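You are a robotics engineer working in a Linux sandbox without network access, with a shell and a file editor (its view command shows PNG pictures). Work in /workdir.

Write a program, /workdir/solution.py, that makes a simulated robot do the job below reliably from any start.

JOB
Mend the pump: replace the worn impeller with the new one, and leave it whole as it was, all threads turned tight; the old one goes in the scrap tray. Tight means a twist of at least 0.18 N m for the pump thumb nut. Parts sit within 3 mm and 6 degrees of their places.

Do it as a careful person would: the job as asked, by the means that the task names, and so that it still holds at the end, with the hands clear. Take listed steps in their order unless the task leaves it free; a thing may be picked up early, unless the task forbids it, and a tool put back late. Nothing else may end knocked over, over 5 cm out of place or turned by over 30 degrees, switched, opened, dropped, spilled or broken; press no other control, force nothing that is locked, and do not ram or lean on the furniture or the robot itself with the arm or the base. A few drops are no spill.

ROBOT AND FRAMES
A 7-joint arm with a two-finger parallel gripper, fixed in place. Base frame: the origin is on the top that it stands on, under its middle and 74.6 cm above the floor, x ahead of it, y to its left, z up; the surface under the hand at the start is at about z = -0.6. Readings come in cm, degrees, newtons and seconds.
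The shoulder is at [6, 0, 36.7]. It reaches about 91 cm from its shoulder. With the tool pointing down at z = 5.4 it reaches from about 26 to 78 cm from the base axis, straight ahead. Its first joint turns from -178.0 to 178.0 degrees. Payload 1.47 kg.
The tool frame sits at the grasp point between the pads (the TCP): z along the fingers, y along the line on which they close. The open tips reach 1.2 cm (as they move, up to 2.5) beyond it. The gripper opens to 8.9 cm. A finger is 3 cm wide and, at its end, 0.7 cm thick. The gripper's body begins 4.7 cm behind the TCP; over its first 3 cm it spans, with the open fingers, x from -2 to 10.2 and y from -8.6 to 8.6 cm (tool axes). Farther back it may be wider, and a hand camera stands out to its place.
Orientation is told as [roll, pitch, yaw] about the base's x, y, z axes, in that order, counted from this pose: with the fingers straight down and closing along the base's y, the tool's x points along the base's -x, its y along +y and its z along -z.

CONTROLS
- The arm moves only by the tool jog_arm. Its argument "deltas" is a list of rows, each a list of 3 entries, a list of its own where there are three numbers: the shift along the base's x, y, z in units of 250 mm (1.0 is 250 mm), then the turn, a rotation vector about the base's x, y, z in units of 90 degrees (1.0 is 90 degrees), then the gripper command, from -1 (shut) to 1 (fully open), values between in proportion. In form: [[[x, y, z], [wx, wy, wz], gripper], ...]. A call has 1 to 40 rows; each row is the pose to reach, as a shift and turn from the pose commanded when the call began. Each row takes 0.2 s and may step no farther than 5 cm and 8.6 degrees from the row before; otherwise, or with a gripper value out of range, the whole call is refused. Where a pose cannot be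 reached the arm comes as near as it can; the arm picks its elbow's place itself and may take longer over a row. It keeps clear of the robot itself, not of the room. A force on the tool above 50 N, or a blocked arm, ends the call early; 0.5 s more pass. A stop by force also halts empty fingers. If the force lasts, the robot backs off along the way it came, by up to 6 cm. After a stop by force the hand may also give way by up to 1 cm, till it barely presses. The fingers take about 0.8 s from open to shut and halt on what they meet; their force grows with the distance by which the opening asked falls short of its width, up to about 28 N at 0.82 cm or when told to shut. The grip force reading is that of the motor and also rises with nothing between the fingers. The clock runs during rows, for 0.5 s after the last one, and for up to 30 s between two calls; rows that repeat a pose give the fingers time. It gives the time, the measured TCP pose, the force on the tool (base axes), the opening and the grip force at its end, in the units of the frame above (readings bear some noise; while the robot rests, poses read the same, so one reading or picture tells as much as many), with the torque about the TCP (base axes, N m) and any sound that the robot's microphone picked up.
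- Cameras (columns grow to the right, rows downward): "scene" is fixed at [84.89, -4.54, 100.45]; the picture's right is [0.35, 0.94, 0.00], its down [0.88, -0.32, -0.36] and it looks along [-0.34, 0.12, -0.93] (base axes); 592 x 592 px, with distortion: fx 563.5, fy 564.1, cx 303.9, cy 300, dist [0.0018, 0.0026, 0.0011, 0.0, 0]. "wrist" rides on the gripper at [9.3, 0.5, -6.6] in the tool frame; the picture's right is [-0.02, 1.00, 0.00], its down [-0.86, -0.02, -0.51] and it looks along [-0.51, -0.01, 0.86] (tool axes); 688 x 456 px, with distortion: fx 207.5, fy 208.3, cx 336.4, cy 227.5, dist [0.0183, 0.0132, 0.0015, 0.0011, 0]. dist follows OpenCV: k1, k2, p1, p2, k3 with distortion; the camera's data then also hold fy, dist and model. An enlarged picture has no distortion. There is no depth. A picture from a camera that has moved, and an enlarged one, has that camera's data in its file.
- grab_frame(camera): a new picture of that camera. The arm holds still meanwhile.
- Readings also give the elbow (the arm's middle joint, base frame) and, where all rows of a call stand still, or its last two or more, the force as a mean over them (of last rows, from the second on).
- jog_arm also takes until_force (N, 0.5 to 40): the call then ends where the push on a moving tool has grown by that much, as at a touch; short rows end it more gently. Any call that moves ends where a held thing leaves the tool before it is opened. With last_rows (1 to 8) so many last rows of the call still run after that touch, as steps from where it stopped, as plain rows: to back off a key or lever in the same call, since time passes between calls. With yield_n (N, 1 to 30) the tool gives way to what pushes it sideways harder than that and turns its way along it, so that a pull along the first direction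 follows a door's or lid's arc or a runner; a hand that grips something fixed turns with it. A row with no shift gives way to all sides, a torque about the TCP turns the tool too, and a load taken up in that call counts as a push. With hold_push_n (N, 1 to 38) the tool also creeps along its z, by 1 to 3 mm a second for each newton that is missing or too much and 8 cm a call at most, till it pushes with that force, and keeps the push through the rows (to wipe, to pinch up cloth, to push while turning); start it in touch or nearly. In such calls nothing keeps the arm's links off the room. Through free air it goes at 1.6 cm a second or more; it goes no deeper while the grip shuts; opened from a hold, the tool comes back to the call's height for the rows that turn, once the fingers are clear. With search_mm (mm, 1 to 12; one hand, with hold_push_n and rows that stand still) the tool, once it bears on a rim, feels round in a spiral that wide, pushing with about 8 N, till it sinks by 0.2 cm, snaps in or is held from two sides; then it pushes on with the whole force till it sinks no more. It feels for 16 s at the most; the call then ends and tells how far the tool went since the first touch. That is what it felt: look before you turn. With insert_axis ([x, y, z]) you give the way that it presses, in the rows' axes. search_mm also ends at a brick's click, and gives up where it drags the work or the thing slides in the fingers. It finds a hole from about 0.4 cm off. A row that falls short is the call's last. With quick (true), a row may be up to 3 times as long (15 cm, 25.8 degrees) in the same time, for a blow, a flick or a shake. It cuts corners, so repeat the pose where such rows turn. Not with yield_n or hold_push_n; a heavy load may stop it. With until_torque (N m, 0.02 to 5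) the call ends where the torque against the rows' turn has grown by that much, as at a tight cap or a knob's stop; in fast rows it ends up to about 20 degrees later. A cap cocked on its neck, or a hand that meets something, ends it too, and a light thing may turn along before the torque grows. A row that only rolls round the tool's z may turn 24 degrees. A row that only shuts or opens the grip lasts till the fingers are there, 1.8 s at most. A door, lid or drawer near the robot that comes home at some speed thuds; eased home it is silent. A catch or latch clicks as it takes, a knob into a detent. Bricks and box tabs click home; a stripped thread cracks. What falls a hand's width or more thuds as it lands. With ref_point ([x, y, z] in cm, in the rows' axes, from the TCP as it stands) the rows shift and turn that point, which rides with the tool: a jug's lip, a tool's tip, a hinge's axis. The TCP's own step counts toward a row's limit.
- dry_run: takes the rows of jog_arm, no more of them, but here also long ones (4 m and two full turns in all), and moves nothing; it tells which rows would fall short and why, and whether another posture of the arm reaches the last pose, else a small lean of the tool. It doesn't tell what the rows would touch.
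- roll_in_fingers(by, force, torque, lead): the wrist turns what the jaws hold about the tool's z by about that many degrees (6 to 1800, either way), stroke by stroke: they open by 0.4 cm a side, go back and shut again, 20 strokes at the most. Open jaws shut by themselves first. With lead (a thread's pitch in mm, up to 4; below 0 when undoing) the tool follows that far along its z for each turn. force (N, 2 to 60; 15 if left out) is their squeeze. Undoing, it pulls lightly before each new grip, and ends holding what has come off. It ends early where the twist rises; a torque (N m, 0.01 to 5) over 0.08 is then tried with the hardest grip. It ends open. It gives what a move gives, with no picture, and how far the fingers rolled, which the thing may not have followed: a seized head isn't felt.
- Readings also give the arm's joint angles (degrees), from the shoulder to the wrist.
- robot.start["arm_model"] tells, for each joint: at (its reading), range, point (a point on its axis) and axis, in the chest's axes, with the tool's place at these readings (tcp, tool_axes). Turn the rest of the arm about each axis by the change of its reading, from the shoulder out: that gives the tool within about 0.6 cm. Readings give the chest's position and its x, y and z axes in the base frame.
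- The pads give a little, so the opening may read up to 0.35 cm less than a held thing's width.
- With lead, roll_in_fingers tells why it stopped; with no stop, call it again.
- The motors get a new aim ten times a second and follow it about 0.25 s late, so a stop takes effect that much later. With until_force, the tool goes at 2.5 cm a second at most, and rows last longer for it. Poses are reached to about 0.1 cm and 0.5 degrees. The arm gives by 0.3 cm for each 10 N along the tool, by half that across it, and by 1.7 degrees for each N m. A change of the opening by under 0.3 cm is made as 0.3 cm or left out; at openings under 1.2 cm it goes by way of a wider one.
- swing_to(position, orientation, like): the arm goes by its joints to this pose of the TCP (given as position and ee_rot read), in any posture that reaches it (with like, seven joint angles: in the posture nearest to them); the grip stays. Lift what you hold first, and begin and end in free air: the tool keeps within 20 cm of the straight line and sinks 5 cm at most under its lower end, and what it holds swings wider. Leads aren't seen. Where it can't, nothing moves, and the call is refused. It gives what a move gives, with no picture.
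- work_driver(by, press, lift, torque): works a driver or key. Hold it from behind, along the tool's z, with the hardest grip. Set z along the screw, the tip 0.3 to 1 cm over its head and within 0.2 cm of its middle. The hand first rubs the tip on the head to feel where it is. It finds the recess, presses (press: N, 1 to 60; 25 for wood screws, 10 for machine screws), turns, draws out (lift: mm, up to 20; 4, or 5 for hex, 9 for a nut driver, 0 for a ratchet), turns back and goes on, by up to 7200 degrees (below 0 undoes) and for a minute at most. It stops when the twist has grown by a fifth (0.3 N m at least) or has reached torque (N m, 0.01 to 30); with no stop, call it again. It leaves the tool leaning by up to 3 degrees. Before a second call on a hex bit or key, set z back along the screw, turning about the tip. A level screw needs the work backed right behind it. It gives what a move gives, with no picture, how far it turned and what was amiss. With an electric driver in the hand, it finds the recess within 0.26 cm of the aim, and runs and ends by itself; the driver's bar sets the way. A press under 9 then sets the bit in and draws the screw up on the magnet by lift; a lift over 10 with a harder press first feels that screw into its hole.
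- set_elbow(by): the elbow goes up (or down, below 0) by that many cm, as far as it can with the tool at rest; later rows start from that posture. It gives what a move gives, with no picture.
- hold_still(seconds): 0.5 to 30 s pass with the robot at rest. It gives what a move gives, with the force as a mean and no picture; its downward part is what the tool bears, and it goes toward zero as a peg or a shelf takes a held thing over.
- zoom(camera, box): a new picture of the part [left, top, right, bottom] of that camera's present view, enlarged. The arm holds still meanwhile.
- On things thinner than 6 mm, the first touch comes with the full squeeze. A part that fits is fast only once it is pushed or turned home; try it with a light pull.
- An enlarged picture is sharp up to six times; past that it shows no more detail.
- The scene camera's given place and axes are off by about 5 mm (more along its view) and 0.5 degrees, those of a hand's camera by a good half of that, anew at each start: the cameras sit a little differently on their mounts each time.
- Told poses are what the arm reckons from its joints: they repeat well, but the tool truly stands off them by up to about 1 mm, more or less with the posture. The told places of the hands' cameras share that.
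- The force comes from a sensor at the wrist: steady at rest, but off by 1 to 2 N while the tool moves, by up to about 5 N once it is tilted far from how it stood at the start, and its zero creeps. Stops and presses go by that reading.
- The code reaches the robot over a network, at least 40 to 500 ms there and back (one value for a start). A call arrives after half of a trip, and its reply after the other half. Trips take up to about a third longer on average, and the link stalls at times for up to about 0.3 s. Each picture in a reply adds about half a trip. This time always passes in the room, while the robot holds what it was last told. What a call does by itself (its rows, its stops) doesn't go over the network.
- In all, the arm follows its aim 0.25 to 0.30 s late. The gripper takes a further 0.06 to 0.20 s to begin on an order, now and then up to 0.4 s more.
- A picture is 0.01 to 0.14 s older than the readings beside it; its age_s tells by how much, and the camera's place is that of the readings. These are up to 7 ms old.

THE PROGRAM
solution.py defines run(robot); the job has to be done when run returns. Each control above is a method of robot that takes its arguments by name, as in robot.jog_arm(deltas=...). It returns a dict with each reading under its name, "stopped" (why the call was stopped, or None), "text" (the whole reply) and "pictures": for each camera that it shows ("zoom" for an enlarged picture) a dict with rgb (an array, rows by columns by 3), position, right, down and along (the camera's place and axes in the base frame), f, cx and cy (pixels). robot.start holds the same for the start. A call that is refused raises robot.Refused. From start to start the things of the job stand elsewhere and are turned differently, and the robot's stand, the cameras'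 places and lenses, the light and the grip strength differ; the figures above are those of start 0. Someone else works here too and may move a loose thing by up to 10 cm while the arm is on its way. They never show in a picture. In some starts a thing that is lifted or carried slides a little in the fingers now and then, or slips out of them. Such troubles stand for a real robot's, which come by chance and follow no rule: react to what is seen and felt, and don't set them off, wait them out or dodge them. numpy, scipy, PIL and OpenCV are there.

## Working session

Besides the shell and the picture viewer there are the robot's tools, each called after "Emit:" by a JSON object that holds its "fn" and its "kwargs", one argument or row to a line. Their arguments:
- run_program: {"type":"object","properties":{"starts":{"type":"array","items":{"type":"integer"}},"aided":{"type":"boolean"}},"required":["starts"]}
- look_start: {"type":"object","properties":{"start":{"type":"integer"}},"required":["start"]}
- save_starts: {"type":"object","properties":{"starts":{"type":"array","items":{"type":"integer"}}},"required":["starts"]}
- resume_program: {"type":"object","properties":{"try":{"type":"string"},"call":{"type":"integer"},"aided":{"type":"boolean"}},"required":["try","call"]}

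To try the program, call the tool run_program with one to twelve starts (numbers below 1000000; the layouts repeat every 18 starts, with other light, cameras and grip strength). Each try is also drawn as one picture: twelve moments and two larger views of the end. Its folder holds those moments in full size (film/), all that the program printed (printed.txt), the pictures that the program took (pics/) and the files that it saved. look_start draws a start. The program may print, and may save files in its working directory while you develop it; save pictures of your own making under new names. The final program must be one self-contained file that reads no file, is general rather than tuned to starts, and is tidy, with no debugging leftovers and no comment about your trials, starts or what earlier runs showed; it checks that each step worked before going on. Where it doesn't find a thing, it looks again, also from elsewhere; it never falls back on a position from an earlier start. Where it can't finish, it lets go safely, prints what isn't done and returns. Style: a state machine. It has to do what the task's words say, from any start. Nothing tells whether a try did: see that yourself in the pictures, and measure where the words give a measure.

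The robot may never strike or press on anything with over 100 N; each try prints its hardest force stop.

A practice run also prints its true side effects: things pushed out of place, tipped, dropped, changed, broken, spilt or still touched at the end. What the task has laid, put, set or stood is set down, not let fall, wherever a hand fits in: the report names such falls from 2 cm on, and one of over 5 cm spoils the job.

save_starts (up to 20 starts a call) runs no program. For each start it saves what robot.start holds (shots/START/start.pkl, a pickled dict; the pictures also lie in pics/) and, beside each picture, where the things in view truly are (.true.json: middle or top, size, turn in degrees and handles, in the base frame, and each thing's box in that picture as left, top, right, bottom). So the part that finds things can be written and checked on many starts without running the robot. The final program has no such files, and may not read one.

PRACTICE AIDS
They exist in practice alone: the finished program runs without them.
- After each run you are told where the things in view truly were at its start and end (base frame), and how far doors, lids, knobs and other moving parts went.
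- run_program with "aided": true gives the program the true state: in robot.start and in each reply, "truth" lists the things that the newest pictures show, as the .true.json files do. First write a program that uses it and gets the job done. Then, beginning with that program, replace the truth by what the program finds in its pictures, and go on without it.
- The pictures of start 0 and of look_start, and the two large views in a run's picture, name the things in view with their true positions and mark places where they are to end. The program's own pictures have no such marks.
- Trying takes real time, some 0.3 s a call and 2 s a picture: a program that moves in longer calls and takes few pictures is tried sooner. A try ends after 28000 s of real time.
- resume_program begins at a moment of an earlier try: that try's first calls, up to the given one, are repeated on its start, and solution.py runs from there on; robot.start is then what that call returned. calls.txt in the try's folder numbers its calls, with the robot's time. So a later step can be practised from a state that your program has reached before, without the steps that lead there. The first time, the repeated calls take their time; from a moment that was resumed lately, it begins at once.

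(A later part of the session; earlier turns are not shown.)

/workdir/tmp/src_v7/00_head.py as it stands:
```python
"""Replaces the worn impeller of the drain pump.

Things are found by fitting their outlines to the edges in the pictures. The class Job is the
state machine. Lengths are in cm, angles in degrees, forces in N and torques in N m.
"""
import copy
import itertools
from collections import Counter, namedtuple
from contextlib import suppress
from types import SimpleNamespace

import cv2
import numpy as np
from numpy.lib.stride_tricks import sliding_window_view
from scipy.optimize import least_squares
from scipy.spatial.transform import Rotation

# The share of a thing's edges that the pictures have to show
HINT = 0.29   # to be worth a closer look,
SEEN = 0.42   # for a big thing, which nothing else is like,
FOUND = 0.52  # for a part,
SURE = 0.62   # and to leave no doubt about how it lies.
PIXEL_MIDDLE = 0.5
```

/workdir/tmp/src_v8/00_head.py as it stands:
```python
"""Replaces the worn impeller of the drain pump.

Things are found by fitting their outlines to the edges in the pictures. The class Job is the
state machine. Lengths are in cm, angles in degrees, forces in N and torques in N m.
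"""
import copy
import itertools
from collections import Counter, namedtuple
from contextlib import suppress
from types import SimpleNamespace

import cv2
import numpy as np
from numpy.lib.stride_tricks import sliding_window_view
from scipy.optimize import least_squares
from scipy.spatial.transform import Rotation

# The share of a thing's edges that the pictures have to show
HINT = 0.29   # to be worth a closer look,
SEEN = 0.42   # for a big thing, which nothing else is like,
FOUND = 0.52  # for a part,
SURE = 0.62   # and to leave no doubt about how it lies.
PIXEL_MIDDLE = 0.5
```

Emit:
{"fn": "run_program", "kwargs": {
  "starts": [1010,1012,1014,1017,1019,1022,2001,2002,2003,2004,2005,2006]
}}

```text
start 1010: the program ran to its end; ended at 968 s after 503 calls; force stops 0; side effects: none; picture: runs/029_start1010/film.png
truly, at the start (base frame, cm): drain pump middle [43.6, 19.6, 5.0], turned 13.0 degrees; new impeller middle [23.2, 16.3, 1.6], turned 52.0 degrees; lint strainer middle [43.8, 18.8, 10.0], turned 13.0 degrees; pump cover middle [43.8, 18.8, 12.0], turned 13.0 degrees; pump thumb nut middle [37.2, 17.2, 10.4], turned -89.0 degrees; pump thumb nut middle [50.4, 20.4, 10.3], turned 13.0 degrees; drainer scrap top [69.7, 20.2, 0.2], turned 3.0 degrees; spare part board middle [23.4, 20.2, 0.2], turned -7.0 degrees; pump leaflet middle [42.8, 56.0, 13.1], turned -1.0 degrees; scrap tray middle [69.7, 20.2, 1.3], turned 3.0 degrees
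truly, at the end (base frame, cm): drain pump middle [43.5, 19.5, 5.0], turned 13.0 degrees; lint strainer middle [43.6, 18.8, 10.0], turned 9.0 degrees; pump cover middle [43.7, 18.7, 12.0], turned 13.0 degrees; pump thumb nut middle [37.0, 17.2, 10.3], turned -110.0 degrees; pump thumb nut middle [50.2, 20.3, 10.3], turned -129.0 degrees; worn impeller middle [69.7, 20.2, 1.3], turned -7.0 degrees; drainer scrap top [69.7, 20.2, 0.2], turned 3.0 degrees; spare part board middle [23.4, 20.2, 0.2], turned -7.0 degrees; scrap tray middle [69.7, 20.2, 1.3], turned 3.0 degrees
The pump is mended and the worn impeller lies in the scrap tray.

start 1012: the program ran to its end; ended at 1041 s after 512 calls; force stops 0; side effects: none; picture: runs/029_start1012/film.png
truly, at the start (base frame, cm): drain pump middle [41.0, 11.5, 4.5], turned -16.0 degrees; new impeller middle [19.3, 14.2, 1.0], turned 18.0 degrees; lint strainer middle [40.8, 10.7, 9.6], turned -16.0 degrees; pump cover middle [40.8, 10.7, 11.7], turned -16.0 degrees; pump thumb nut middle [34.1, 12.6, 9.9], turned -16.0 degrees; pump thumb nut middle [47.4, 8.8, 10.1], turned 136.0 degrees; drainer scrap top [63.6, 17.3, -0.4], turned 4.0 degrees; pump leaflet middle [42.8, 52.3, 12.5], turned -3.0 degrees; spare part board middle [22.9, 15.0, -0.4], turned 4.0 degrees; scrap tray middle [63.6, 17.3, 0.7], turned 4.0 degrees
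truly, at the end (base frame, cm): drain pump middle [40.9, 11.5, 4.5], turned -15.0 degrees; lint strainer middle [40.9, 10.7, 9.6], turned -14.0 degrees; pump cover middle [40.8, 10.8, 11.7], turned -15.0 degrees; pump thumb nut middle [34.0, 12.5, 9.9], turned -121.0 degrees; pump thumb nut middle [47.4, 9.0, 9.9], turned 142.0 degrees; worn impeller middle [63.7, 17.4, 0.7], turned -15.0 degrees; drainer scrap top [63.6, 17.3, -0.4], turned 4.0 degrees; spare part board middle [22.9, 15.0, -0.4], turned 4.0 degrees; scrap tray middle [63.6, 17.3, 0.7], turned 4.0 degrees
The pump is mended and the worn impeller lies in the scrap tray.

start 1014: the program ran to its end; ended at 1036 s after 536 calls; force stops 0; side effects: none; picture: runs/029_start1014/film.png
truly, at the start (base frame, cm): drain pump middle [38.5, 19.4, 4.6], turned -60.0 degrees; new impeller middle [20.4, 19.0, 1.2], turned 100.0 degrees; lint strainer middle [37.8, 19.0, 9.7], turned -60.0 degrees; pump cover middle [37.8, 19.0, 11.7], turned -60.0 degrees; pump thumb nut middle [34.4, 24.9, 10.0], turned -60.0 degrees; pump thumb nut middle [41.2, 13.1, 10.2], turned -100.0 degrees; drainer scrap top [59.6, 19.2, -0.2], turned 30.0 degrees; scrap tray middle [59.6, 19.2, 0.9], turned 30.0 degrees; pump leaflet middle [31.2, 54.8, 12.6], turned 5.0 degrees; spare part board middle [16.2, 17.0, -0.2], turned 17.0 degrees
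truly, at the end (base frame, cm): drain pump middle [38.2, 19.3, 4.6], turned -60.0 degrees; lint strainer middle [37.6, 19.0, 9.7], turned -60.0 degrees; pump cover middle [37.5, 19.0, 11.7], turned -60.0 degrees; pump thumb nut middle [34.2, 24.9, 10.0], turned 36.0 degrees; pump thumb nut middle [40.9, 13.0, 10.0], turned -62.0 degrees; worn impeller middle [59.6, 19.1, 0.9], turned -76.0 degrees; drainer scrap top [59.6, 19.2, -0.2], turned 30.0 degrees; spare part board middle [16.2, 17.0, -0.2], turned 17.0 degrees; scrap tray middle [59.6, 19.2, 0.9], turned 30.0 degrees; pump leaflet middle [31.2, 54.8, 12.6], turned 5.0 degrees
The pump is mended and the worn impeller lies in the scrap tray.

start 1017: the program ran to its end; ended at 108 s after 33 calls; force stops 0; side effects: none; picture: runs/029_start1017/film.png
truly, at the start (base frame, cm): drain pump middle [40.6, 2.6, 4.7], turned 34.0 degrees; new impeller middle [22.2, 10.2, 1.4], turned 42.0 degrees; pump cover middle [41.0, 2.0, 11.4], turned 34.0 degrees; pump thumb nut middle [35.6, -1.6, 10.0], turned 131.0 degrees; pump thumb nut middle [46.4, 5.6, 10.0], turned 78.0 degrees; drainer scrap top [62.6, 11.0, 0.1], turned 18.0 degrees
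truly, at the end (base frame, cm): drain pump middle [40.6, 2.6, 4.7], turned 34.0 degrees; new impeller middle [22.2, 10.2, 1.4], turned 42.0 degrees; pump cover middle [41.0, 2.0, 11.4], turned 34.0 degrees; pump thumb nut middle [35.6, -1.6, 10.0], turned 131.0 degrees; pump thumb nut middle [46.4, 5.6, 10.0], turned 78.0 degrees; drainer scrap top [62.6, 11.0, 0.1], turned 18.0 degrees; purple t-shirt middle [-3.7, 48.8, 2.9], its own corners (two of the hem, then the upper outer ends) [[-3.5, 42.6, -0.2], [-3.2, 47.9, -0.1], [6.7, 51.5, -0.2], [-10.9, 43.9, -0.2]], the middle of its top edge [-1.8, 57.8, 0.1], 19% lying open
Setback with the bench in survey: the pump is not to be seen.
Setback with the bench in survey: the pump is not to be seen.
Setback with the bench in survey: the pump is not to be seen.
Setback with the bench in survey: the pump is not to be seen.
Setback with the bench in survey: the pump is not to be seen.
Setback with the bench in survey: the pump is not to be seen.
Setback with the bench in survey: the pump is not to be seen.
Setback with the bench in survey: the pump is not to be seen.
Setback with the bench in survey: the pump is not to be seen.
Setback with the bench in survey: the pump is not to be seen.
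Setback with the bench in survey: the pump is not to be seen.
Setback with the bench in survey: the pump is not to be seen.
Setback with the bench in survey: the pump is not to be seen.
Setback with the bench in survey: the pump is not to be seen.
Setback with the bench in survey: the pump is not to be seen.
Setback with the bench in survey: the pump is not to be seen.
Not done: scrapping the worn impeller (it is on the pump); fitting the new impeller (it is not located); fitting the shaft cap (it is on the pump); fitting the strainer (it is on the pump); fitting the cover (it is on the pump); fitting the thumb nut (it is on the pump); fitting the thumb nut (it is on the pump).

start 1019: the program ran to its end; ended at 1052 s after 525 calls; force stops 0; side effects: none; picture: runs/029_start1019/film.png
truly, at the start (base frame, cm): drain pump middle [46.8, 28.6, 4.9], turned 36.0 degrees; new impeller middle [32.4, 15.6, 1.7], turned 178.0 degrees; lint strainer middle [47.2, 28.0, 9.8], turned 36.0 degrees; pump cover middle [47.2, 28.0, 11.7], turned 36.0 degrees; pump thumb nut middle [41.9, 24.2, 10.1], turned 36.0 degrees; pump thumb nut middle [52.5, 31.9, 10.1], turned 36.0 degrees; drainer scrap top [76.9, 15.6, 0.3], turned -1.0 degrees
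truly, at the end (base frame, cm): drain pump middle [46.6, 28.5, 4.9], turned 36.0 degrees; lint strainer middle [47.2, 28.0, 9.8], turned 36.0 degrees; pump cover middle [47.2, 27.9, 11.7], turned 37.0 degrees; pump thumb nut middle [41.8, 24.0, 10.1], turned -104.0 degrees; pump thumb nut middle [52.3, 31.8, 10.1], turned -106.0 degrees; worn impeller middle [77.0, 15.6, 1.3], turned 15.0 degrees; drainer scrap top [76.9, 15.6, 0.3], turned -1.0 degrees; spare part board middle [28.2, 19.2, 0.3], turned -1.0 degrees; pump leaflet middle [49.4, 56.8, 13.2], turned -4.0 degrees
The pump is mended and the worn impeller lies in the scrap tray.

start 1022: the program ran to its end; ended at 1008 s after 525 calls; force stops 0; side effects: none; picture: runs/029_start1022/film.png
truly, at the start (base frame, cm): drain pump middle [51.5, 17.8, 4.8], turned 53.0 degrees; new impeller middle [19.9, 23.9, 1.5], turned 123.0 degrees; lint strainer middle [52.1, 17.3, 9.7], turned 53.0 degrees; pump cover middle [52.1, 17.3, 11.7], turned 53.0 degrees; pump thumb nut middle [48.1, 12.0, 10.2], turned 21.0 degrees; pump thumb nut middle [56.1, 22.7, 10.0], turned 53.0 degrees; drainer scrap top [70.3, 31.2, 0.1], turned 6.0 degrees; spare part board middle [22.4, 22.2, 0.0], turned 12.0 degrees; pump leaflet middle [37.5, 64.0, 12.9], turned 7.0 degrees
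truly, at the end (base frame, cm): drain pump middle [51.7, 17.8, 4.8], turned 55.0 degrees; lint strainer middle [52.4, 17.4, 9.7], turned 46.0 degrees; pump cover middle [52.4, 17.3, 11.7], turned 55.0 degrees; pump thumb nut middle [48.5, 11.9, 10.0], turned 105.0 degrees; pump thumb nut middle [56.2, 22.8, 10.0], turned -152.0 degrees; worn impeller middle [69.6, 30.8, 1.1], turned 104.0 degrees; drainer scrap top [70.3, 31.2, 0.1], turned 6.0 degrees; spare part board middle [22.4, 22.2, 0.0], turned 12.0 degrees; scrap tray middle [70.3, 31.2, 1.2], turned 6.0 degrees
The pump is mended and the worn impeller lies in the scrap tray.

start 2001: the program ran to its end; ended at 1551 s after 667 calls; force stops 0; side effects: none; picture: runs/029_start2001/film.png
truly, at the start (base frame, cm): drain pump middle [51.5, 30.2, 4.3], turned 130.0 degrees; new impeller middle [73.4, 21.2, 1.0], turned -105.0 degrees; lint strainer middle [52.1, 30.7, 9.2], turned 130.0 degrees; pump cover middle [52.1, 30.7, 11.1], turned 130.0 degrees; pump thumb nut middle [56.3, 25.7, 9.6], turned -130.0 degrees; pump thumb nut middle [47.8, 35.7, 9.5], turned 1.0 degrees; drainer scrap top [31.3, 31.2, -0.4], turned 152.0 degrees; scrap tray middle [31.3, 31.2, 0.7], turned 152.0 degrees
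truly, at the end (base frame, cm): drain pump middle [51.4, 30.1, 4.3], turned 130.0 degrees; lint strainer middle [52.2, 30.6, 9.2], turned 131.0 degrees; pump cover middle [52.1, 30.5, 11.1], turned 131.0 degrees; pump thumb nut middle [56.3, 25.6, 9.4], turned 50.0 degrees; pump thumb nut middle [47.8, 35.6, 9.4], turned 143.0 degrees; worn impeller middle [31.4, 31.3, 0.7], turned 135.0 degrees; drainer scrap top [31.3, 31.2, -0.4], turned 152.0 degrees; scrap tray middle [31.3, 31.2, 0.7], turned 152.0 degrees; spare part board middle [72.5, 23.6, -0.4], turned 175.0 degrees; pump leaflet middle [52.7, -8.8, 12.5], turned 174.0 degrees
Setback with the thumb nut in offer: it slipped out of the fingers.
Setback with the thumb nut in retrieve: it slipped out of the fingers.
The pump is mended and the worn impeller lies in the scrap tray.

start 2002: the program ran to its end; ended at 1060 s after 524 calls; force stops 0; side effects: none; picture: runs/029_start2002/film.png
truly, at the start (base frame, cm): drain pump middle [41.0, 11.5, 4.5], turned -16.0 degrees; new impeller middle [19.3, 14.2, 1.0], turned 18.0 degrees; lint strainer middle [40.8, 10.7, 9.6], turned -16.0 degrees; pump cover middle [40.8, 10.7, 11.7], turned -16.0 degrees; pump thumb nut middle [34.1, 12.6, 9.9], turned -16.0 degrees; pump thumb nut middle [47.4, 8.8, 10.1], turned 136.0 degrees; drainer scrap top [63.6, 17.3, -0.4], turned 4.0 degrees; scrap tray middle [63.6, 17.3, 0.7], turned 4.0 degrees; spare part board middle [22.9, 15.0, -0.4], turned 4.0 degrees
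truly, at the end (base frame, cm): drain pump middle [40.8, 11.4, 4.5], turned -16.0 degrees; lint strainer middle [40.7, 10.7, 9.6], turned -16.0 degrees; pump cover middle [40.7, 10.6, 11.7], turned -16.0 degrees; pump thumb nut middle [34.0, 12.5, 9.9], turned -144.0 degrees; pump thumb nut middle [47.3, 8.8, 9.9], turned 171.0 degrees; spare part board middle [22.9, 15.0, -0.4], turned 4.0 degrees; scrap tray middle [63.6, 17.3, 0.7], turned 4.0 degrees
The pump is mended and the worn impeller lies in the scrap tray.

start 2003: the program ran to its end; ended at 1156 s after 517 calls; force stops 0; side effects: none; picture: runs/029_start2003/film.png
truly, at the start (base frame, cm): drain pump middle [42.0, 19.6, 4.7], turned -51.0 degrees; new impeller middle [18.9, 15.8, 1.4], turned -77.0 degrees; lint strainer middle [41.3, 19.1, 9.7], turned -51.0 degrees; pump cover middle [41.3, 19.1, 11.7], turned -51.0 degrees; pump thumb nut middle [37.1, 24.4, 10.1], turned -178.0 degrees; pump thumb nut middle [45.6, 13.9, 10.2], turned 145.0 degrees; drainer scrap top [65.2, 10.5, -0.1], turned -20.0 degrees; scrap tray middle [65.2, 10.5, 1.0], turned -20.0 degrees; spare part board middle [18.1, 12.3, -0.1], turned -10.0 degrees
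truly, at the end (base frame, cm): drain pump middle [41.8, 19.6, 4.7], turned -51.0 degrees; lint strainer middle [41.2, 19.2, 9.7], turned -51.0 degrees; pump cover middle [41.1, 19.2, 11.7], turned -51.0 degrees; pump thumb nut middle [36.9, 24.3, 10.0], turned -27.0 degrees; pump thumb nut middle [45.4, 13.8, 10.0], turned -3.0 degrees; worn impeller middle [65.2, 10.6, 1.0], turned -88.0 degrees; drainer scrap top [65.2, 10.5, -0.1], turned -20.0 degrees; spare part board middle [18.1, 12.3, -0.1], turned -10.0 degrees; pump leaflet middle [43.6, 49.3, 12.8], turned -6.0 degrees; scrap tray middle [65.2, 10.5, 1.0], turned -20.0 degrees
The pump is mended and the worn impeller lies in the scrap tray.

start 2004: the program ran to its end; ended at 1227 s after 558 calls; force stops 0; side effects: none; picture: runs/029_start2004/film.png
truly, at the start (base frame, cm): drain pump middle [38.5, 19.4, 4.6], turned -60.0 degrees; new impeller middle [20.4, 19.0, 1.2], turned 100.0 degrees; lint strainer middle [37.8, 19.0, 9.7], turned -60.0 degrees; pump cover middle [37.8, 19.0, 11.7], turned -60.0 degrees; pump thumb nut middle [34.4, 24.9, 10.0], turned -60.0 degrees; pump thumb nut middle [41.2, 13.1, 10.2], turned -100.0 degrees; drainer scrap top [59.6, 19.2, -0.2], turned 30.0 degrees
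truly, at the end (base frame, cm): drain pump middle [38.1, 19.4, 4.6], turned -60.0 degrees; lint strainer middle [37.3, 19.1, 9.7], turned -63.0 degrees; pump cover middle [37.4, 19.1, 11.7], turned -60.0 degrees; pump thumb nut middle [34.0, 24.9, 10.0], turned 120.0 degrees; pump thumb nut middle [40.8, 13.1, 10.0], turned -65.0 degrees; worn impeller middle [59.6, 19.2, 0.9], turned -75.0 degrees; drainer scrap top [59.6, 19.2, -0.2], turned 30.0 degrees; spare part board middle [16.2, 17.0, -0.2], turned 17.0 degrees; scrap tray middle [59.6, 19.2, 0.9], turned 30.0 degrees; pump leaflet middle [31.2, 54.8, 12.6], turned 5.0 degrees
Setback with the thumb nut in fetch: it is no longer where it was.
The pump is mended and the worn impeller lies in the scrap tray.

start 2005: the program ran to its end; ended at 1089 s after 501 calls; force stops 0; side effects: none; picture: runs/029_start2005/film.png
truly, at the start (base frame, cm): drain pump middle [52.5, 13.7, 4.7], turned -12.0 degrees; new impeller middle [24.7, 14.8, 1.4], turned 117.0 degrees; lint strainer middle [52.3, 12.9, 9.7], turned -12.0 degrees; pump cover middle [52.3, 12.9, 11.7], turned -12.0 degrees; pump thumb nut middle [45.8, 14.3, 10.1], turned -5.0 degrees; pump thumb nut middle [58.9, 11.5, 10.1], turned 27.0 degrees; drainer scrap top [76.4, 20.9, 0.0], turned -3.0 degrees
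truly, at the end (base frame, cm): drain pump middle [52.4, 13.6, 4.7], turned -12.0 degrees; lint strainer middle [52.3, 12.9, 9.7], turned -12.0 degrees; pump cover middle [52.3, 12.9, 11.7], turned -12.0 degrees; pump thumb nut middle [45.7, 14.3, 10.0], turned -142.0 degrees; pump thumb nut middle [58.8, 11.5, 10.0], turned -113.0 degrees; worn impeller middle [75.5, 20.6, 1.0], turned -10.0 degrees; drainer scrap top [76.4, 20.9, 0.0], turned -3.0 degrees; spare part board middle [24.2, 16.1, 0.0], turned 35.0 degrees; scrap tray middle [76.4, 20.9, 1.1], turned -3.0 degrees
The pump is mended and the worn impeller lies in the scrap tray.

start 2006: the program ran to its end; ended at 1125 s after 536 calls; force stops 0; side effects: none; picture: runs/029_start2006/film.png
truly, at the start (base frame, cm): drain pump middle [45.2, -27.8, 5.2], turned -37.0 degrees; new impeller middle [27.2, -10.9, 1.7], turned -109.0 degrees; lint strainer middle [44.7, -28.4, 10.2], turned -37.0 degrees; pump cover middle [44.7, -28.4, 12.2], turned -37.0 degrees; pump thumb nut middle [39.3, -24.3, 10.7], turned 60.0 degrees; pump thumb nut middle [50.1, -32.5, 10.5], turned -37.0 degrees; drainer scrap top [55.8, -50.8, 0.3], turned -32.0 degrees; pump leaflet middle [67.1, -6.7, 13.2], turned -52.0 degrees; spare part board middle [22.6, -9.5, 0.3], turned -55.0 degrees
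truly, at the end (base frame, cm): drain pump middle [45.2, -27.7, 5.2], turned -37.0 degrees; lint strainer middle [44.8, -28.4, 10.2], turned -36.0 degrees; pump cover middle [44.8, -28.3, 12.2], turned -37.0 degrees; pump thumb nut middle [39.3, -24.2, 10.5], turned 65.0 degrees; pump thumb nut middle [50.1, -32.4, 10.5], turned 127.0 degrees; worn impeller middle [55.2, -50.1, 1.4], turned -45.0 degrees; drainer scrap top [55.8, -50.8, 0.3], turned -32.0 degrees; pump leaflet middle [67.1, -6.7, 13.2], turned -52.0 degrees; spare part board middle [22.6, -9.5, 0.3], turned -55.0 degrees; scrap tray middle [55.8, -50.8, 1.4], turned -32.0 degrees
The pump is mended and the worn impeller lies in the scrap tray.
```

```bash
cd /workdir && ls runs/029_start1017 runs/029_start1017/pics && cat runs/029_start1017/calls.txt | cut -c1-200
```

```text
runs/029_start1017:
calls.txt
film
film.png
pics
printed.txt
solution.py

runs/029_start1017/pics:
000_scene.json
000_scene.png
000_wrist.json
000_wrist.png
004_scene.json
004_scene.png
007_scene.json
007_scene.png
010_scene.json
010_scene.png
013_scene.json
013_scene.png
016_scene.json
016_scene.png
019_scene.json
019_scene.png
022_scene.json
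022_scene.png
025_scene.json
025_scene.png
028_scene.json
028_scene.png
031_scene.json
031_scene.png
034_scene.json
034_scene.png
037_scene.json
037_scene.png
040_scene.json
040_scene.png
043_scene.json
043_scene.png
046_scene.json
046_scene.png
049_scene.json
049_scene.png
1 1.6 s jog_arm
2 5.3 s swing_to
3 5.6 s grab_frame
4 12.2 s swing_to
5 12.4 s grab_frame
6 19.1 s swing_to
7 19.3 s grab_frame
8 25.8 s swing_to
9 26.1 s grab_frame
10 32.6 s swing_to
11 32.8 s grab_frame
12 39.3 s swing_to
13 39.5 s grab_frame
14 46.0 s swing_to
15 46.3 s grab_frame
16 52.6 s swing_to
17 53.0 s grab_frame
18 59.5 s swing_to
19 59.7 s grab_frame
20 66.2 s swing_to
21 66.6 s grab_frame
22 73.2 s swing_to
23 73.5 s grab_frame
24 80.0 s swing_to
25 80.4 s grab_frame
26 86.9 s swing_to
27 87.2 s grab_frame
28 93.6 s swing_to
29 93.9 s grab_frame
30 100.4 s swing_to
31 100.6 s grab_frame
32 107.1 s swing_to
33 107.4 s grab_frame
```

View /workdir/runs/029_start1017/film.png

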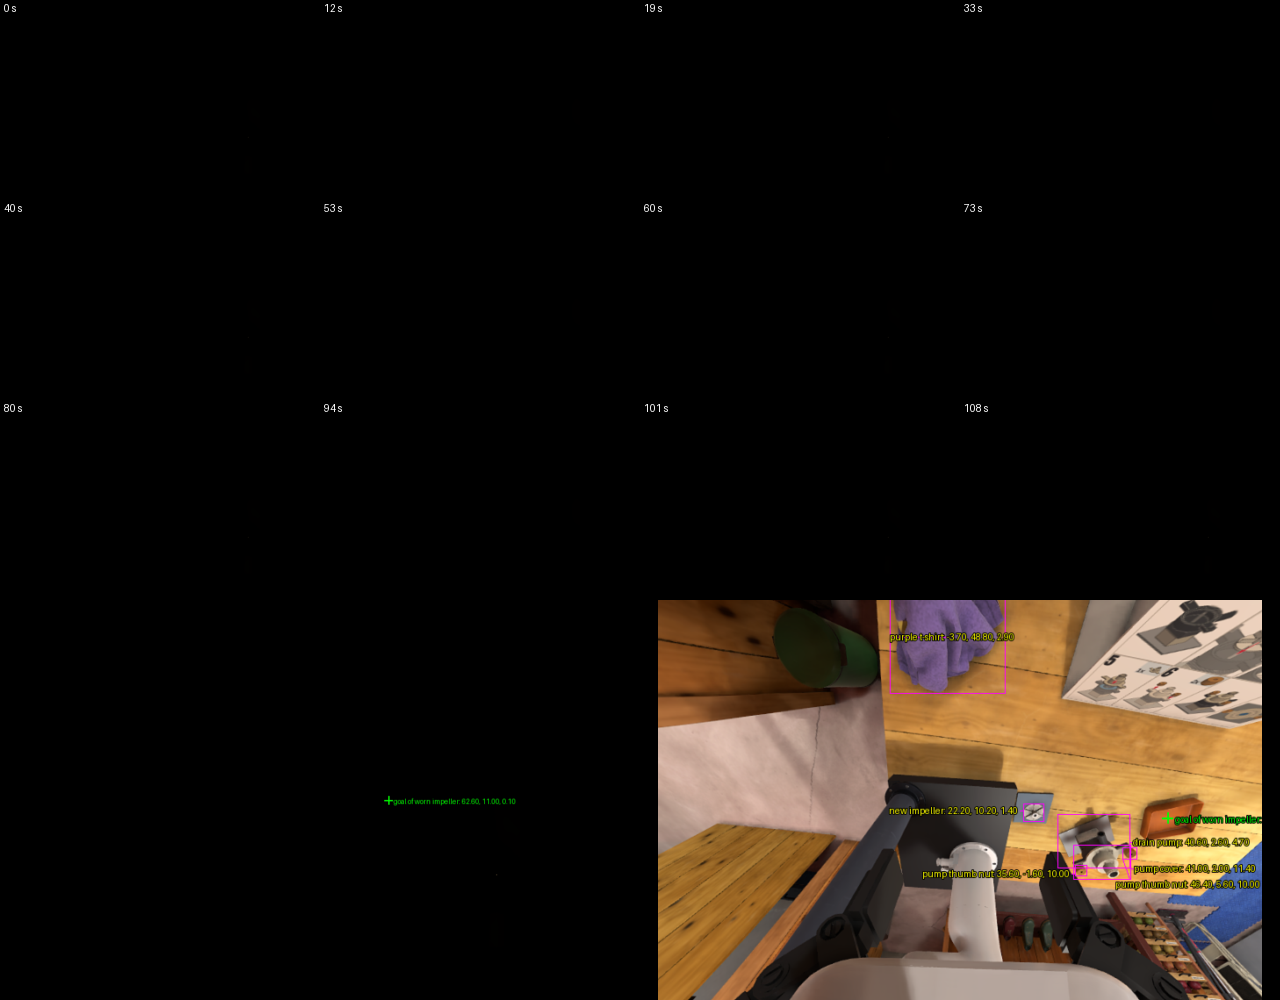

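```bash
cd /workdir && cat src/00_head.py | sed -n 80,200p; cat src/05_shapes.py src/10_vision.py
```

```text
# Nominal measures. The size factor that the pump's parts share is fitted from the pictures.
STUD_X, PIN_TOP, THREAD_PITCH, THREAD_LENGTH = 6.72, 10.36, 0.1, 0.56
IMPELLER_Z, CAP_Z, STRAINER_Z, RIM_Z, NUT_Z = 7.27, 9.40, 8.67, 9.16, 9.66
BOARD_HEIGHT, TRAY_FLOOR = 0.76, 0.4


def pin(x, radius, flat, low):
    return [Drum(radius, low, PIN_TOP - 0.2, at=(x, 0), edges="s"),
            Drum(flat, PIN_TOP - 0.2, PIN_TOP, at=(x, 0), edges="t")]


def placed(shape, x, z):
    return [solid.placed(x, z) for solid in shape.solids]


def flank(side):
    """An ear with its stud, and the room that the outlet pipe may take."""
    return [Slab(1.75, 1.06, 8.3, RIM_Z, at=(6.05 * side, 0), edges=""), *pin(STUD_X * side, 0.29, 0.19, RIM_Z),
            Slab(0.95, 1.9, 6.8, 8.7, at=(2.1 * side, 5.6 * side), edges="")]


BODY = Shape(Slab(7.68, 5.75, 0.0, 0.6, edges="t"), Slab(3.2, 3.2, 0.6, 6.6, edges=""),
             Drum(4.42, 6.6, 7.1, edges=""), Drum(4.4, 7.1, STRAINER_Z, 3.9, edges=""),
             Drum(3.93, 7.1, STRAINER_Z, 3.45, edges="th"), Drum(4.42, STRAINER_Z, RIM_Z, 3.93, edges="th"),
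             *pin(0, 0.39, 0.24, 7.1), *flank(1), *flank(-1))
ROUND_IMPELLER = Shape(Drum(2.9, 0.0, 0.27, 0.415, edges="tbh"), Drum(0.87, 0.27, 2.11, 0.415, edges="tsh"))
IMPELLER = Shape(*ROUND_IMPELLER.solids,
                 *(Slab(1.0, 0.105, 0.27, 0.93, yaw=a, at=1.75 * heading(a), edges="t") for a in range(0, 360, 60)))
SWEPT_IMPELLER = Shape(*ROUND_IMPELLER.solids, Drum(2.75, 0.27, 0.93, edges=""))
CAP = Shape(Drum(0.96, 0.0, 1.26, 0.415, edges="bsh"), Dome(0.96, 1.26, 1.66))
STRAINER = Shape(Drum(3.8, 0.0, 0.29, edges="tb"), Drum(2.22, 0.29, 2.9, edges=""), Dome(2.22, 2.9, 3.1))
ROUND_COVER = Shape(Drum(4.43, 0.0, 0.4, 2.47), Drum(2.78, 0.4, 2.96, 2.47), Drum(2.78, 2.96, 3.33, 1.035),
                    Drum(1.39, 3.33, 6.03, 1.035, edges="th"))
COVER = Shape(*ROUND_COVER.solids, *(Slab(2.0, 1.06, 0.0, 0.4, at=(x, 0)) for x in (5.8, -5.8)),
              *(Drum(0.38, -0.03, 0.43, at=(x, 0), edges="tb") for x in (STUD_X, -STUD_X)))
NUT = Shape(Drum(0.77, 0.0, 0.48, 0.31), Drum(1.32, 0.48, 1.73, 0.31))
TRAY, TRAY_OUTLINE = (Shape(Slab(7.0, 5.5, 0.0, 2.85, wall=0.3, edges=edges)) for edges in ("th", "t"))
SHUT_PUMP = Shape(*BODY.solids, *placed(COVER, 0, RIM_Z), *placed(NUT, STUD_X, NUT_Z), *placed(NUT, -STUD_X, NUT_Z))
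# The nuts may sit short of tight, so they take no part in the calibration.
SHUT_PUMP_BUT_NUTS = Shape(*BODY.solids, *placed(COVER, 0, RIM_Z),
                           *(Drum(1.4, NUT_Z, NUT_Z + 1.9, at=(x, 0), edges="") for x in (STUD_X, -STUD_X)))

# ---------------------------------------------------------------- geometry

UP = np.array([0.0, 0.0, 1.0])


def wrap(angle, period=360.0):
    return (angle + period / 2) % period - period / 2


def turn(vector):
    """Rotation matrix of a rotation vector in degrees."""
    return Rotation.from_rotvec(vector, degrees=True).as_matrix()


def heading(angle):
    angle = np.radians(angle)
    return np.array([np.cos(angle), np.sin(angle), 0 * angle]).T


def azimuth(vector):
    return np.degrees(np.arctan2(vector[1], vector[0]))


def at_height(point, z):
    return np.array([point[0], point[1], z], float)


def apart(a, b):
    """Distance as seen from above."""
    return np.linalg.norm(np.asarray(a)[..., :2] - np.asarray(b)[..., :2], axis=-1)


def unit(vectors):
    return vectors / np.maximum(np.linalg.norm(vectors, axis=-1, keepdims=True), 1e-9)


class Pose:
    """Place, turn and size of a thing; score is the share of its edges that were seen."""

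    def __init__(self, at, rot=np.eye(3), size=1.0, score=0.0):
        self.at, self.rot, self.size, self.score = np.array(at, float), rot, size, score

    def world(self, points):
        return self.at + self.size * np.asarray(points, float) @ self.rot.T

    def local(self, points):
        return (points - self.at) @ self.rot / self.size

    def carry(self, inner):
        """The pose of something that is given in this pose's frame."""
        return Pose(self.world(inner.at), self.rot @ inner.rot, self.size * inner.size)

    def relative(self, outer):
        return Pose(self.local(outer.at), self.rot.T @ outer.rot, outer.size / self.size)

    def shifted(self, shift):
        return Pose(self.at + shift, self.rot, self.size)

    @property
    def yaw(self):
        return azimuth(self.rot[:, 0])

    @property
    def tilt(self):
        return np.degrees(np.arccos(np.clip(self.rot[2, 2], -1, 1)))


# ---------------------------------------------------------------- shapes

class Solid:
    """An upright prism. Its edges that show: t(op), b(ottom), s(ide), h(ole)."""

    def __init__(self, low, high, at, edges):
        self.low, self.high, self.at, self.edges = low, high, at_height(at, 0), edges

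    def placed(self, x, z):
        solid = copy.copy(self)
        solid.low, solid.high, solid.at = self.low + z, self.high + z, self.at + [x, 0, 0]
        return solid

    def gap(self, x, y, z):
        return np.maximum(self.level_gap(x - self.at[0], y - self.at[1]), np.maximum(self.low - z, z - self.high))

    def contours(self, eye):
        """The edges that depend on where the eye is, as points, outward normals and tangents."""
        return ()


class Drum(Solid):
    """A cylinder, or with a bore a tube."""

    def __init__(self, radius, low, high, bore=0.0, at=(0, 0), edges="tbsh"):
        super().__init__(low, high, at, edges)
        self.radius, self.bore = radius, bore

    def level_gap(self, x, y):
        distance = np.sqrt(x * x + y * y)
        return np.maximum(distance - self.radius, self.bore - distance) if self.bore else distance - self.radius

    def outlines(self):
        for radius, sign in ((self.radius, 1), (self.bore, -1)):
            if radius and (sign > 0 or "h" in self.edges):
                out = heading(np.linspace(0, 360, int(14 + 12 * radius), endpoint=False))
                yield self.at + radius * out, sign * out

    def grazes(self, eye):
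        """The direction of the eye, and the angle from there to where its rays graze the side."""
        return azimuth(eye - self.at), np.degrees(np.arccos(self.radius / max(apart(eye, self.at), self.radius)))

    def contours(self, eye):
        facing, graze = self.grazes(eye)
        if "s" in self.edges and graze > 45:
            heights = np.arange(self.low + 0.12, self.high - 0.05, 0.12 * max(self.radius, 1))[:, None]
            for out in (heading(facing + graze), heading(facing - graze)):
                yield self.at + self.radius * out + heights * UP, out + 0 * heights, UP + 0 * heights


class Dome(Drum):
    """The rounded top of a drum."""

    def __init__(self, radius, low, high):
        super().__init__(radius, low, high, edges="")
        self.fillet = high - low

    def gap(self, x, y, z):
        beyond = np.maximum(self.level_gap(x - self.at[0], y - self.at[1]) + self.fillet, 0)
        return np.maximum(np.sqrt(beyond ** 2 + (z - self.low) ** 2) - self.fillet, self.low - z)

    def contours(self, eye):
        facing, graze = self.grazes(eye)
        out = heading(facing + np.linspace(graze, 360 * (eye[2] > self.low) - graze, int(36 - graze / 5)))
        centres = self.at + (self.radius - self.fillet) * out + self.low * UP
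        normals = unit(abs(eye[2] - self.low) * out + abs(((eye - centres) * out).sum(axis=1, keepdims=True)) * UP)
        yield centres + self.fillet * normals, normals, np.cross(UP, out)


class Slab(Solid):
    """A level plate, or with a wall thickness a frame with rounded corners."""

    def __init__(self, half_x, half_y, low, high, wall=None, yaw=0.0, at=(0, 0), edges="tb"):
        super().__init__(low, high, at, edges)
        self.half, self.wall, self.yaw = np.array([half_x, half_y]), wall, yaw

    def level_gap(self, x, y):
        cos, sin, _ = heading(self.yaw)
        gap = np.maximum(abs(cos * x + sin * y) - self.half[0], abs(cos * y - sin * x) - self.half[1])
        return np.maximum(gap, -gap - self.wall) if self.wall else gap

    def outlines(self):
        for inset, sign in ((0, 1), (self.wall, -1))[:1 + ("h" in self.edges)]:
            half = self.half - inset
            for side in range(4):
                out, along = heading(self.yaw + 90 * side), heading(self.yaw + 90 * side + 90)
                length = half[1 - side % 2] - (1.0 if self.wall else 0.3)
                steps = np.linspace(-length, length, int(2 + 3 * length) * int(length > 0))[:, None]
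                yield self.at + half[side % 2] * out + steps * along, sign * out + 0 * steps


class Shape:
    """A union of drums and slabs that knows which of its edges an eye can see."""

    RAY_STEPS = np.concatenate([np.geomspace(0.05, 1, 10), np.arange(1.25, 12, 0.3)])

    def __init__(self, *solids):
        self.solids, self.rims = solids, []
        for solid in solids:
            for name, z, inward in (("t", solid.high, -UP), ("b", solid.low, UP)):
                for points, out in solid.outlines() if name in solid.edges else ():
                    points = points + z * UP
                    beside, beyond, across = (self.gap(points + 0.02 * way) >= 0
                                              for way in (out + inward, -out - inward, out - inward))
                    bare = beside & (beyond == across)
                    self.rims.append((points[bare], out[bare], np.cross(UP, out[bare])))
        self.corners = np.concatenate([points + z * UP for solid in solids
                                       for points, _ in solid.outlines() for z in (solid.low, solid.high)])
        self.height, self.radius = self.corners[:, 2].max(), apart(self.corners, (0, 0)).max()
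        self.middle = UP * self.height / 2

    def gap(self, points):
        """About how far the points are from the shape; below zero inside it."""
        x, y, z = np.moveaxis(points, -1, 0).copy()
        return np.min([solid.gap(x, y, z) for solid in self.solids], axis=0)

    def edges(self, pose, view):
        """Points and tangents, in the base frame, of the edges that the view shows."""
        eye = pose.local(view.origin)
        contours = [contour for solid in self.solids for contour in solid.contours(eye)]
        points, out, tangents = (np.concatenate(part) for part in zip(*self.rims, *contours))
        steps = self.RAY_STEPS[self.RAY_STEPS < self.height + 2 * self.radius, None]
        rays = (points + 0.02 * out)[:, None] + unit(eye - points)[:, None] * steps
        seen = (self.gap(rays) >= 0).all(axis=1) & ~view.hides(pose.world(points))
        return pose.world(points[seen]), tangents[seen] @ pose.rot.T

    def resting(self, point, rot, size):
        """The pose, turned so, with the middle over the point and the lowest corner at its height."""
        pose = Pose(np.zeros(3), rot, size)
        return pose.shifted(point - at_height(pose.world(self.middle), pose.world(self.corners)[:, 2].min()))


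#SHAPES

# ---------------------------------------------------------------- vision

class View:
    """A picture with its camera. mount corrects the camera: a shift and a turn in its own axes."""

    def __init__(self, picture, mount=None, tool=None, opening=0.0):
        self.focal = np.array([picture["f"], picture.get("fy", picture["f"])], float)
        self.centre = np.array([picture["cx"], picture["cy"]], float) - PIXEL_MIDDLE
        rgb = np.ascontiguousarray(picture["rgb"])
        if picture.get("dist") is not None:
            matrix = np.diag([*self.focal, 1.0])
            matrix[:2, 2] = self.centre
            rgb = cv2.undistort(rgb, matrix, np.array(picture["dist"], float))
        self.rgb = rgb.astype(np.float32)
        self.tone = cv2.GaussianBlur(np.log(self.rgb + 25), (0, 0), 0.8)
        self.extent = np.array(rgb.shape[1::-1])
        self.told = (np.array(picture["position"], float),
                     np.array([picture[k] for k in ("right", "down", "along")], float))
        self.tool, self.opening, self.screens = tool, opening, []
        self.correct(np.zeros(6) if mount is None else mount)

    def correct(self, mount):
        origin, axes = self.told
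        self.mount = mount
        self.origin, self.axes = origin + mount[:3] @ axes, turn(mount[3:]) @ axes

    def project(self, points):
        seen = (points - self.origin) @ self.axes.T
        return self.centre + self.focal * seen[..., :2] / np.maximum(seen[..., 2:], 0.5)

    def pixels_per_cm(self, point):
        return self.focal[0] / max((point - self.origin) @ self.axes[2], 3.0)

    def shows(self, pixels, margin=3):
        return ((pixels > margin) & (pixels < self.extent - 1 - margin)).all(axis=-1)

    def hides(self, points):
        """Which points lie behind the fingers."""
        if self.tool is None:
            return np.zeros(len(points), bool)
        eye, seen = self.tool.local(self.origin), self.tool.local(points)
        shares = np.clip((np.linspace(-1.7, 1.7, 9) - eye[0]) / np.minimum(seen[:, :1] - eye[0], -1e-3), 0, 1)
        x, y, z = np.moveaxis(eye + shares[..., None] * (seen - eye)[:, None], -1, 0)
        back, out = tip_length(self.opening) + 0.1 - z, abs(y) - self.opening / 2
        return ((back > 0) & (abs(x) < 1.71) & (out > -0.06) & (out < 0.9 + 0.45 * back)).any(axis=1)

    def screen_heights(self, points):
        """The height at which the ray through each point first meets one of the screens (shape and pose)."""
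        heights = np.full(points.shape[:-1], -50.0)
        for shape, pose in self.screens:
            ranges = np.linalg.norm(pose.world(shape.middle) - self.origin) + np.arange(-9, 9, 0.2)[:, None]
            rays = self.origin + unit(points - self.origin)[..., None, :] * ranges
            inside = shape.gap(pose.local(rays) * [0.97, 0.97, 1]) < 0
            heights = np.where(inside, rays[..., 2], heights[..., None]).max(axis=-1)
        return heights


def sample(image, pixels):
    pixels = pixels.astype(np.float32)
    return cv2.remap(image, pixels[..., 0], pixels[..., 1], cv2.INTER_LINEAR,
                     borderMode=cv2.BORDER_REPLICATE)


def level_grid(middle, reach, step):
    ticks = step * np.arange(-int(reach / step), int(reach / step) + 1)
    x, y = np.meshgrid(ticks, ticks)
    return middle + np.dstack([x, y, 0 * x])


class Plan:
    """The directions of a picture's edges, whatever their contrast, laid on a level grid."""

    def __init__(self, view, middle, reach, step):
        self.view, self.middle, self.step = view, middle, step
        pixels = view.project(level_grid(middle, reach, step))
        smooth = cv2.GaussianBlur(view.tone, (0, 0), 0.4 * step * view.pixels_per_cm(middle))
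        plan = cv2.GaussianBlur(sample(smooth, pixels), (0, 0), 0.6)
        slope = (cv2.Scharr(plan, -1, 1, 0) + 1j * cv2.Scharr(plan, -1, 0, 1)) / 32
        power = (abs(slope) ** 2).mean(axis=2)
        floor = 0.5 * cv2.GaussianBlur(power, (0, 0), 2.5) + 0.012 ** 2
        self.field = ((slope ** 2).mean(axis=2) / (power + floor) * view.shows(pixels)).astype(np.complex64)
        self.screened = cv2.resize(view.screen_heights(level_grid(middle, reach, reach / 40.5)), self.field.shape,
                                   interpolation=cv2.INTER_NEAREST_EXACT)

    def cells(self, points):
        eye = self.view.origin
        flat = eye + (points - eye) * (eye[2] - self.middle[2]) / np.maximum(eye[2] - points[:, 2:], 1.0)
        return (flat - self.middle)[:, :2] / self.step + len(self.field) // 2

    def votes(self, shape, pose, half):
        """For each edge point its direction and, for shifts of up to half cells, its support and whether it shows."""
        points, tangents = shape.edges(pose, self.view)
        cells = self.cells(points)
        ways = -(unit(self.cells(points + 0.05 * tangents) - cells) @ [1, -1j]).astype(np.complex64) ** 2
        u, v = np.clip(np.rint(cells).astype(int) - half, 0, len(self.field) - 2 * half - 1).T
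        field, shown = (sliding_window_view(layer, (2 * half + 1,) * 2)[v, u]
                        for layer in (self.field, self.screened < pose.world(shape.middle)[2]))
        return ways, (field * ways[:, None, None]).real * shown, shown


def agreement(plans, shape, pose, half):
    """How well the shifted shape's edges agree with the pictures. Edges that all run one way count little."""
    ways, support, shown = map(np.concatenate, zip(*(plan.votes(shape, pose, half) for plan in plans)))
    total, *one_sided = np.tensordot([abs(ways), ways.real, ways.imag], support, 1)
    return (total - 0.6 * np.hypot(*one_sided)) / np.maximum(shown.sum(axis=0), max(0.4 * len(ways), 20))


def search(views, shape, guesses, reach, step, count=1):
    """Slides each guessed pose sideways by up to reach and gives the best matches that differ."""
    middle = guesses[0].world(shape.middle)
    plans = [Plan(view, middle, reach + 1.3 * shape.radius + 0.6 * shape.height + 3, step) for view in views]
    # A shape looks different when it is slid far, the more so the taller it is; hence it is drawn anew for each tile.
    tile_reach = (views[0].origin[2] - middle[2]) * min(0.14, 5 * step / shape.height)
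    tiles = 2 * int(reach / max(tile_reach, 0.5) / 2 + 0.5) + 1
    half = int(np.ceil((int(reach / step) + 0.5) / tiles - 0.5))
    offsets = (np.arange(tiles) - (tiles - 1) / 2) * (2 * half + 1) * step
    found, best = [], []
    for guess, dx, dy in itertools.product(guesses, offsets, offsets):
        pose = guess.shifted([dx, dy, 0])
        scores = agreement(plans, shape, pose, half)
        for _ in range(min(count, 2)):
            v, u = np.unravel_index(scores.argmax(), scores.shape)
            found.append(pose.shifted([(u - half) * step, (v - half) * step, 0]))
            found[-1].score = float(scores[v, u])
            cv2.circle(scores, (int(u), int(v)), int(1.5 / step), -1.0, -1)
    for pose in sorted(found, key=lambda p: -p.score):
        if len(best) < count and all(apart(pose.at, kept.at) > 1.5 or pose.relative(kept).tilt > 35 for kept in best):
            best.append(pose)
    return best


def match_edges(view, shape, pose, window):
    """Pairs the shape's edge points with edges of the picture that lie within window (cm)."""
    points, tangents = shape.edges(pose, view)
    inside = view.shows(view.project(points), 6) & (view.screen_heights(points) < points[:, 2] + 0.3)
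    points, tangents = points[inside], tangents[inside]
    if not len(points):
        return None
    pixels = view.project(points)
    along = unit(view.project(points + 0.05 * tangents) - pixels)
    across = along[:, ::-1] * [1, -1]
    density = view.pixels_per_cm(points.mean(axis=0))
    width = max(window * density, 1.8)
    offsets = np.arange(-np.ceil(width) - 2, np.ceil(width) + 2.1, 0.5)
    line = pixels[:, None] + across[:, None] * offsets[:, None]
    spread = np.clip(0.035 * density, 0.5, 2.5)
    behind, here, ahead = (sample(view.tone, line + k * spread * along[:, None]) for k in (-1, 0, 1))
    profile = (behind + here + ahead) / 3
    slope = np.sqrt(((profile[:, 4:] - profile[:, :-4]) ** 2).mean(axis=2)) / 2
    skew = np.sqrt(((ahead - behind)[:, 3:-3] ** 2).mean(axis=2)) / (2 * spread)
    left, mid, right, offsets = slope[:, :-2], slope[:, 1:-1], slope[:, 2:], offsets[3:-3]
    peak = (mid >= left) & (mid > right) & (mid > 0.014) & (skew < 0.5 * mid + 0.004)
    merit = peak * np.sqrt(np.minimum(mid, 0.1)) * np.exp(-(offsets / width) ** 2)
    pick = np.arange(len(points)), merit.argmax(axis=1)
    bend = np.minimum(left[pick] - 2 * mid[pick] + right[pick], -1e-6)
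    shift = offsets[pick[1]] + 0.25 * (left[pick] - right[pick]) / bend
    good = merit[pick] > 0
    return SimpleNamespace(
        view=view, points=pose.local(points[good]), across=across[good], tried=len(points),
        pixels=(pixels + shift[:, None] * across)[good], noise=max(0.5, 0.014 * density),
        weight=np.sqrt(np.minimum(mid[pick][good] / 0.05, 1)))


def misfit(match, pose):
    error = match.view.project(pose.world(match.points)) - match.pixels
    return (error * match.across).sum(axis=1) / match.noise


def hits(match, pose):
    """The weight of the edges that fit, with the picture shifted by as much as the camera may be off."""
    shifts = level_grid(np.zeros(3), 4, 1).reshape(-1, 3)[:, :2]
    return ((abs(misfit(match, pose) + shifts @ match.across.T) < 2) @ match.weight).max()


def slack(xy=0.0, z=0.0, tilt=0.0, yaw=0.0, size=0.0, mount=(0.0, 0.0)):
    """How far each unknown of a fit is expected to be off; zero holds it fixed."""
    return np.array([xy, xy, z, tilt, tilt, yaw, size] + [mount[0]] * 3 + [mount[1]] * 3)


def solve(matches, shape, guess, freedom, start=None):
    """Least squares on matched edges. Gives the pose and the values of the unknowns."""
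    free = freedom > 0

    def apply(values):
        change = np.zeros(len(freedom))
        change[free] = values * freedom[free]
        for match in matches if free[7] else ():
            match.view.correct(change[7:])
        rot, size = guess.rot @ turn(change[3:6]), guess.size * (1 + change[6])
        return Pose(guess.world(shape.middle) + change[:3] - size * rot @ shape.middle, rot, size)

    def residuals(values):
        pose = apply(values)
        errors = np.concatenate([misfit(match, pose) for match in matches])
        softened = np.sign(errors) * 2 * np.sqrt(np.log1p(errors ** 2 / 4))
        return np.concatenate([softened * np.concatenate([m.weight for m in matches]), values])

    values = least_squares(residuals, np.zeros(free.sum()) if start is None else start,
                           method="lm", max_nfev=300, xtol=1e-4, ftol=1e-5).x
    return apply(values), values


def align(views, shape, guess, freedom, windows):
    """Fits the shape to the edges of the pictures, in ever narrower windows. Gives the pose and the matches."""
    pose, values = guess, None
    for window in windows:
        matches = [m for m in (match_edges(view, shape, pose, window) for view in views) if m]
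        if sum(len(m.points) for m in matches) < 8:
            return guess.shifted(0), matches
        pose, values = solve(matches, shape, guess, freedom, values)
    return pose, matches


def refine(views, shape, guess, freedom, windows=(0.2, 0.1, 0.05)):
    """Fits and scores the shape. Of several pictures each may be a little off, so each is scored by itself."""
    pose, _ = fit = align(views, shape, guess, freedom, windows)
    fits = [align([view], shape, pose, slack(xy=0.05), (0.15, 0.08, 0.05)) for view in views] if views[1:] else [fit]
    tried = sum(match.tried for _, matches in fits for match in matches) + 16 * (len(views) - 1)
    pose.score = sum(hits(match, lined_up) for lined_up, matches in fits for match in matches) / max(tried, 16)
    return pose


def spot(views, shape, guesses, reach, freedom, count=1):
    """Search and fit in one: the matches within reach of the guesses, the best first."""
    step = max(0.07, np.sqrt(reach) / 23, 1 / views[0].pixels_per_cm(guesses[0].at))
    fits = []
    for rough in search(views, shape, guesses, reach, step, count):
        fit = refine(views, shape, rough, freedom, np.geomspace(2 * step, 0.05, 4))
        fit.score = (fit.score + min(1.3 * rough.score, 1)) / 2 if count > 1 else fit.score
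        fits.append(fit)
    return sorted(fits, key=lambda pose: -pose.score)


def best_of(poses):
    return max(poses, key=lambda pose: pose.score)


def spun(pose, angles):
    """The pose turned about its own axis by each of the angles."""
    return [Pose(pose.at, pose.rot @ turn(UP * angle), pose.size) for angle in angles]


def tilted(tilts, spacing):
    """Turns that tip an upright thing by each of the tilts to all sides, about spacing apart."""
    counts = [max(round(360 * np.sin(np.radians(tilt)) / spacing), 1) for tilt in tilts]
    return [turn(UP * 360 * k / count) @ turn([0, tilt, 0]) for tilt, count in zip(tilts, counts) for k in range(count)]


def calibrate(views, guess):
    """Finds the shut pump's pose and size together with the error of the hand camera's mount."""

    def sighting(view, guesses, reach):
        rough = search([view], SHUT_PUMP, guesses, reach, 0.1)[0]
        return refine([view], SHUT_PUMP, rough, slack(xy=0.5, z=1, tilt=0.5, yaw=3), (0.3, 0.3, 0.2, 0.1, 0.05))

    clearest = best_of(sighting(view, [guess.shifted(UP * z) for z in np.linspace(-2, 2, 7)], 4.5) for view in views)
    poses = [sighting(view, spun(clearest, (-1, 0, 1)), 3.0) for view in views]
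    if min(pose.score for pose in poses) < SEEN:
        return guess.shifted(0), views[0].mount
    matches = [match_edges(view, SHUT_PUMP, pose, 0.05) for view, pose in zip(views, poses)]
    for match in matches:
        match.noise *= 5
    freedom = slack(xy=2, z=0.4, yaw=3, size=0.05, mount=(0.3, 0.4))
    pose, _ = solve(matches, SHUT_PUMP, guess, freedom)
    pose = refine(views, SHUT_PUMP_BUT_NUTS, pose, freedom, (0.1, 0.05, 0.04))
    return pose, views[0].mount


class TableMap:
    """How far each place around the pump is from anything that is not bare table top."""

    STEP, REACH = 0.25, 56

    def __init__(self, view, pump, known):
        """known lists the place and radius of each thing whose height is known."""
        self.middle = pump.at
        grid = level_grid(pump.at, self.REACH, self.STEP)
        pixels = view.project(grid)
        plan = sample(cv2.medianBlur(view.rgb.astype(np.uint8), 5), pixels)
        tone = cv2.GaussianBlur(np.log(plan.astype(np.float32) + 12), (0, 0), 1.0)
        hue = np.diff(tone, axis=2) * [1.5, 1.0]
        distance = apart(grid, pump.at)
        around = (distance > 11) & (distance < 22) & view.shows(pixels)
        strange = np.linalg.norm(hue - np.median(hue[around], axis=0), axis=2) > 0.3
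        steps = np.sqrt(sum(np.gradient(np.dstack([0.4 * tone, hue]), axis=k) ** 2 for k in (0, 1)).sum(axis=2))
        taken = (strange | (steps > 0.06) | ~view.shows(pixels)).astype(np.uint8)
        _, patches, sizes, _ = cv2.connectedComponentsWithStats(taken)
        taken[sizes[patches, cv2.CC_STAT_AREA] < 40] = 0
        _, regions = cv2.connectedComponents(1 - cv2.dilate(taken, np.ones((3, 3), np.uint8)))
        share = np.bincount(regions[around], minlength=regions.max() + 1) / around.sum()
        bare = ((regions > 0) & (share[regions] > 0.08)).astype(np.uint8)
        bare = cv2.morphologyEx(bare, cv2.MORPH_CLOSE, np.ones((7, 7), np.uint8))
        familiar = bare | np.any([apart(grid, at) < radius for at, radius in known], axis=0)
        whole = cv2.fillConvexPoly(np.zeros_like(bare), cv2.convexHull(cv2.findNonZero(familiar)), 1)
        self.maps = [cv2.distanceTransform(mask, cv2.DIST_L2, 5) * self.STEP for mask in (bare, familiar, whole)]

    def room(self, points, layer=0):
        cells = (points[..., :2] - self.middle[:2] + self.REACH) / self.STEP
        return sample(self.maps[layer], cells.reshape(1, -1, 2)).reshape(points.shape[:-1])

    def headroom(self, points):
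        """How far the points are, as seen from above, from things of unknown height."""
        return self.room(points, layer=1)

    def inland(self, points):
        """How far the points are from the table's edge."""
        return self.room(points, layer=2)
```

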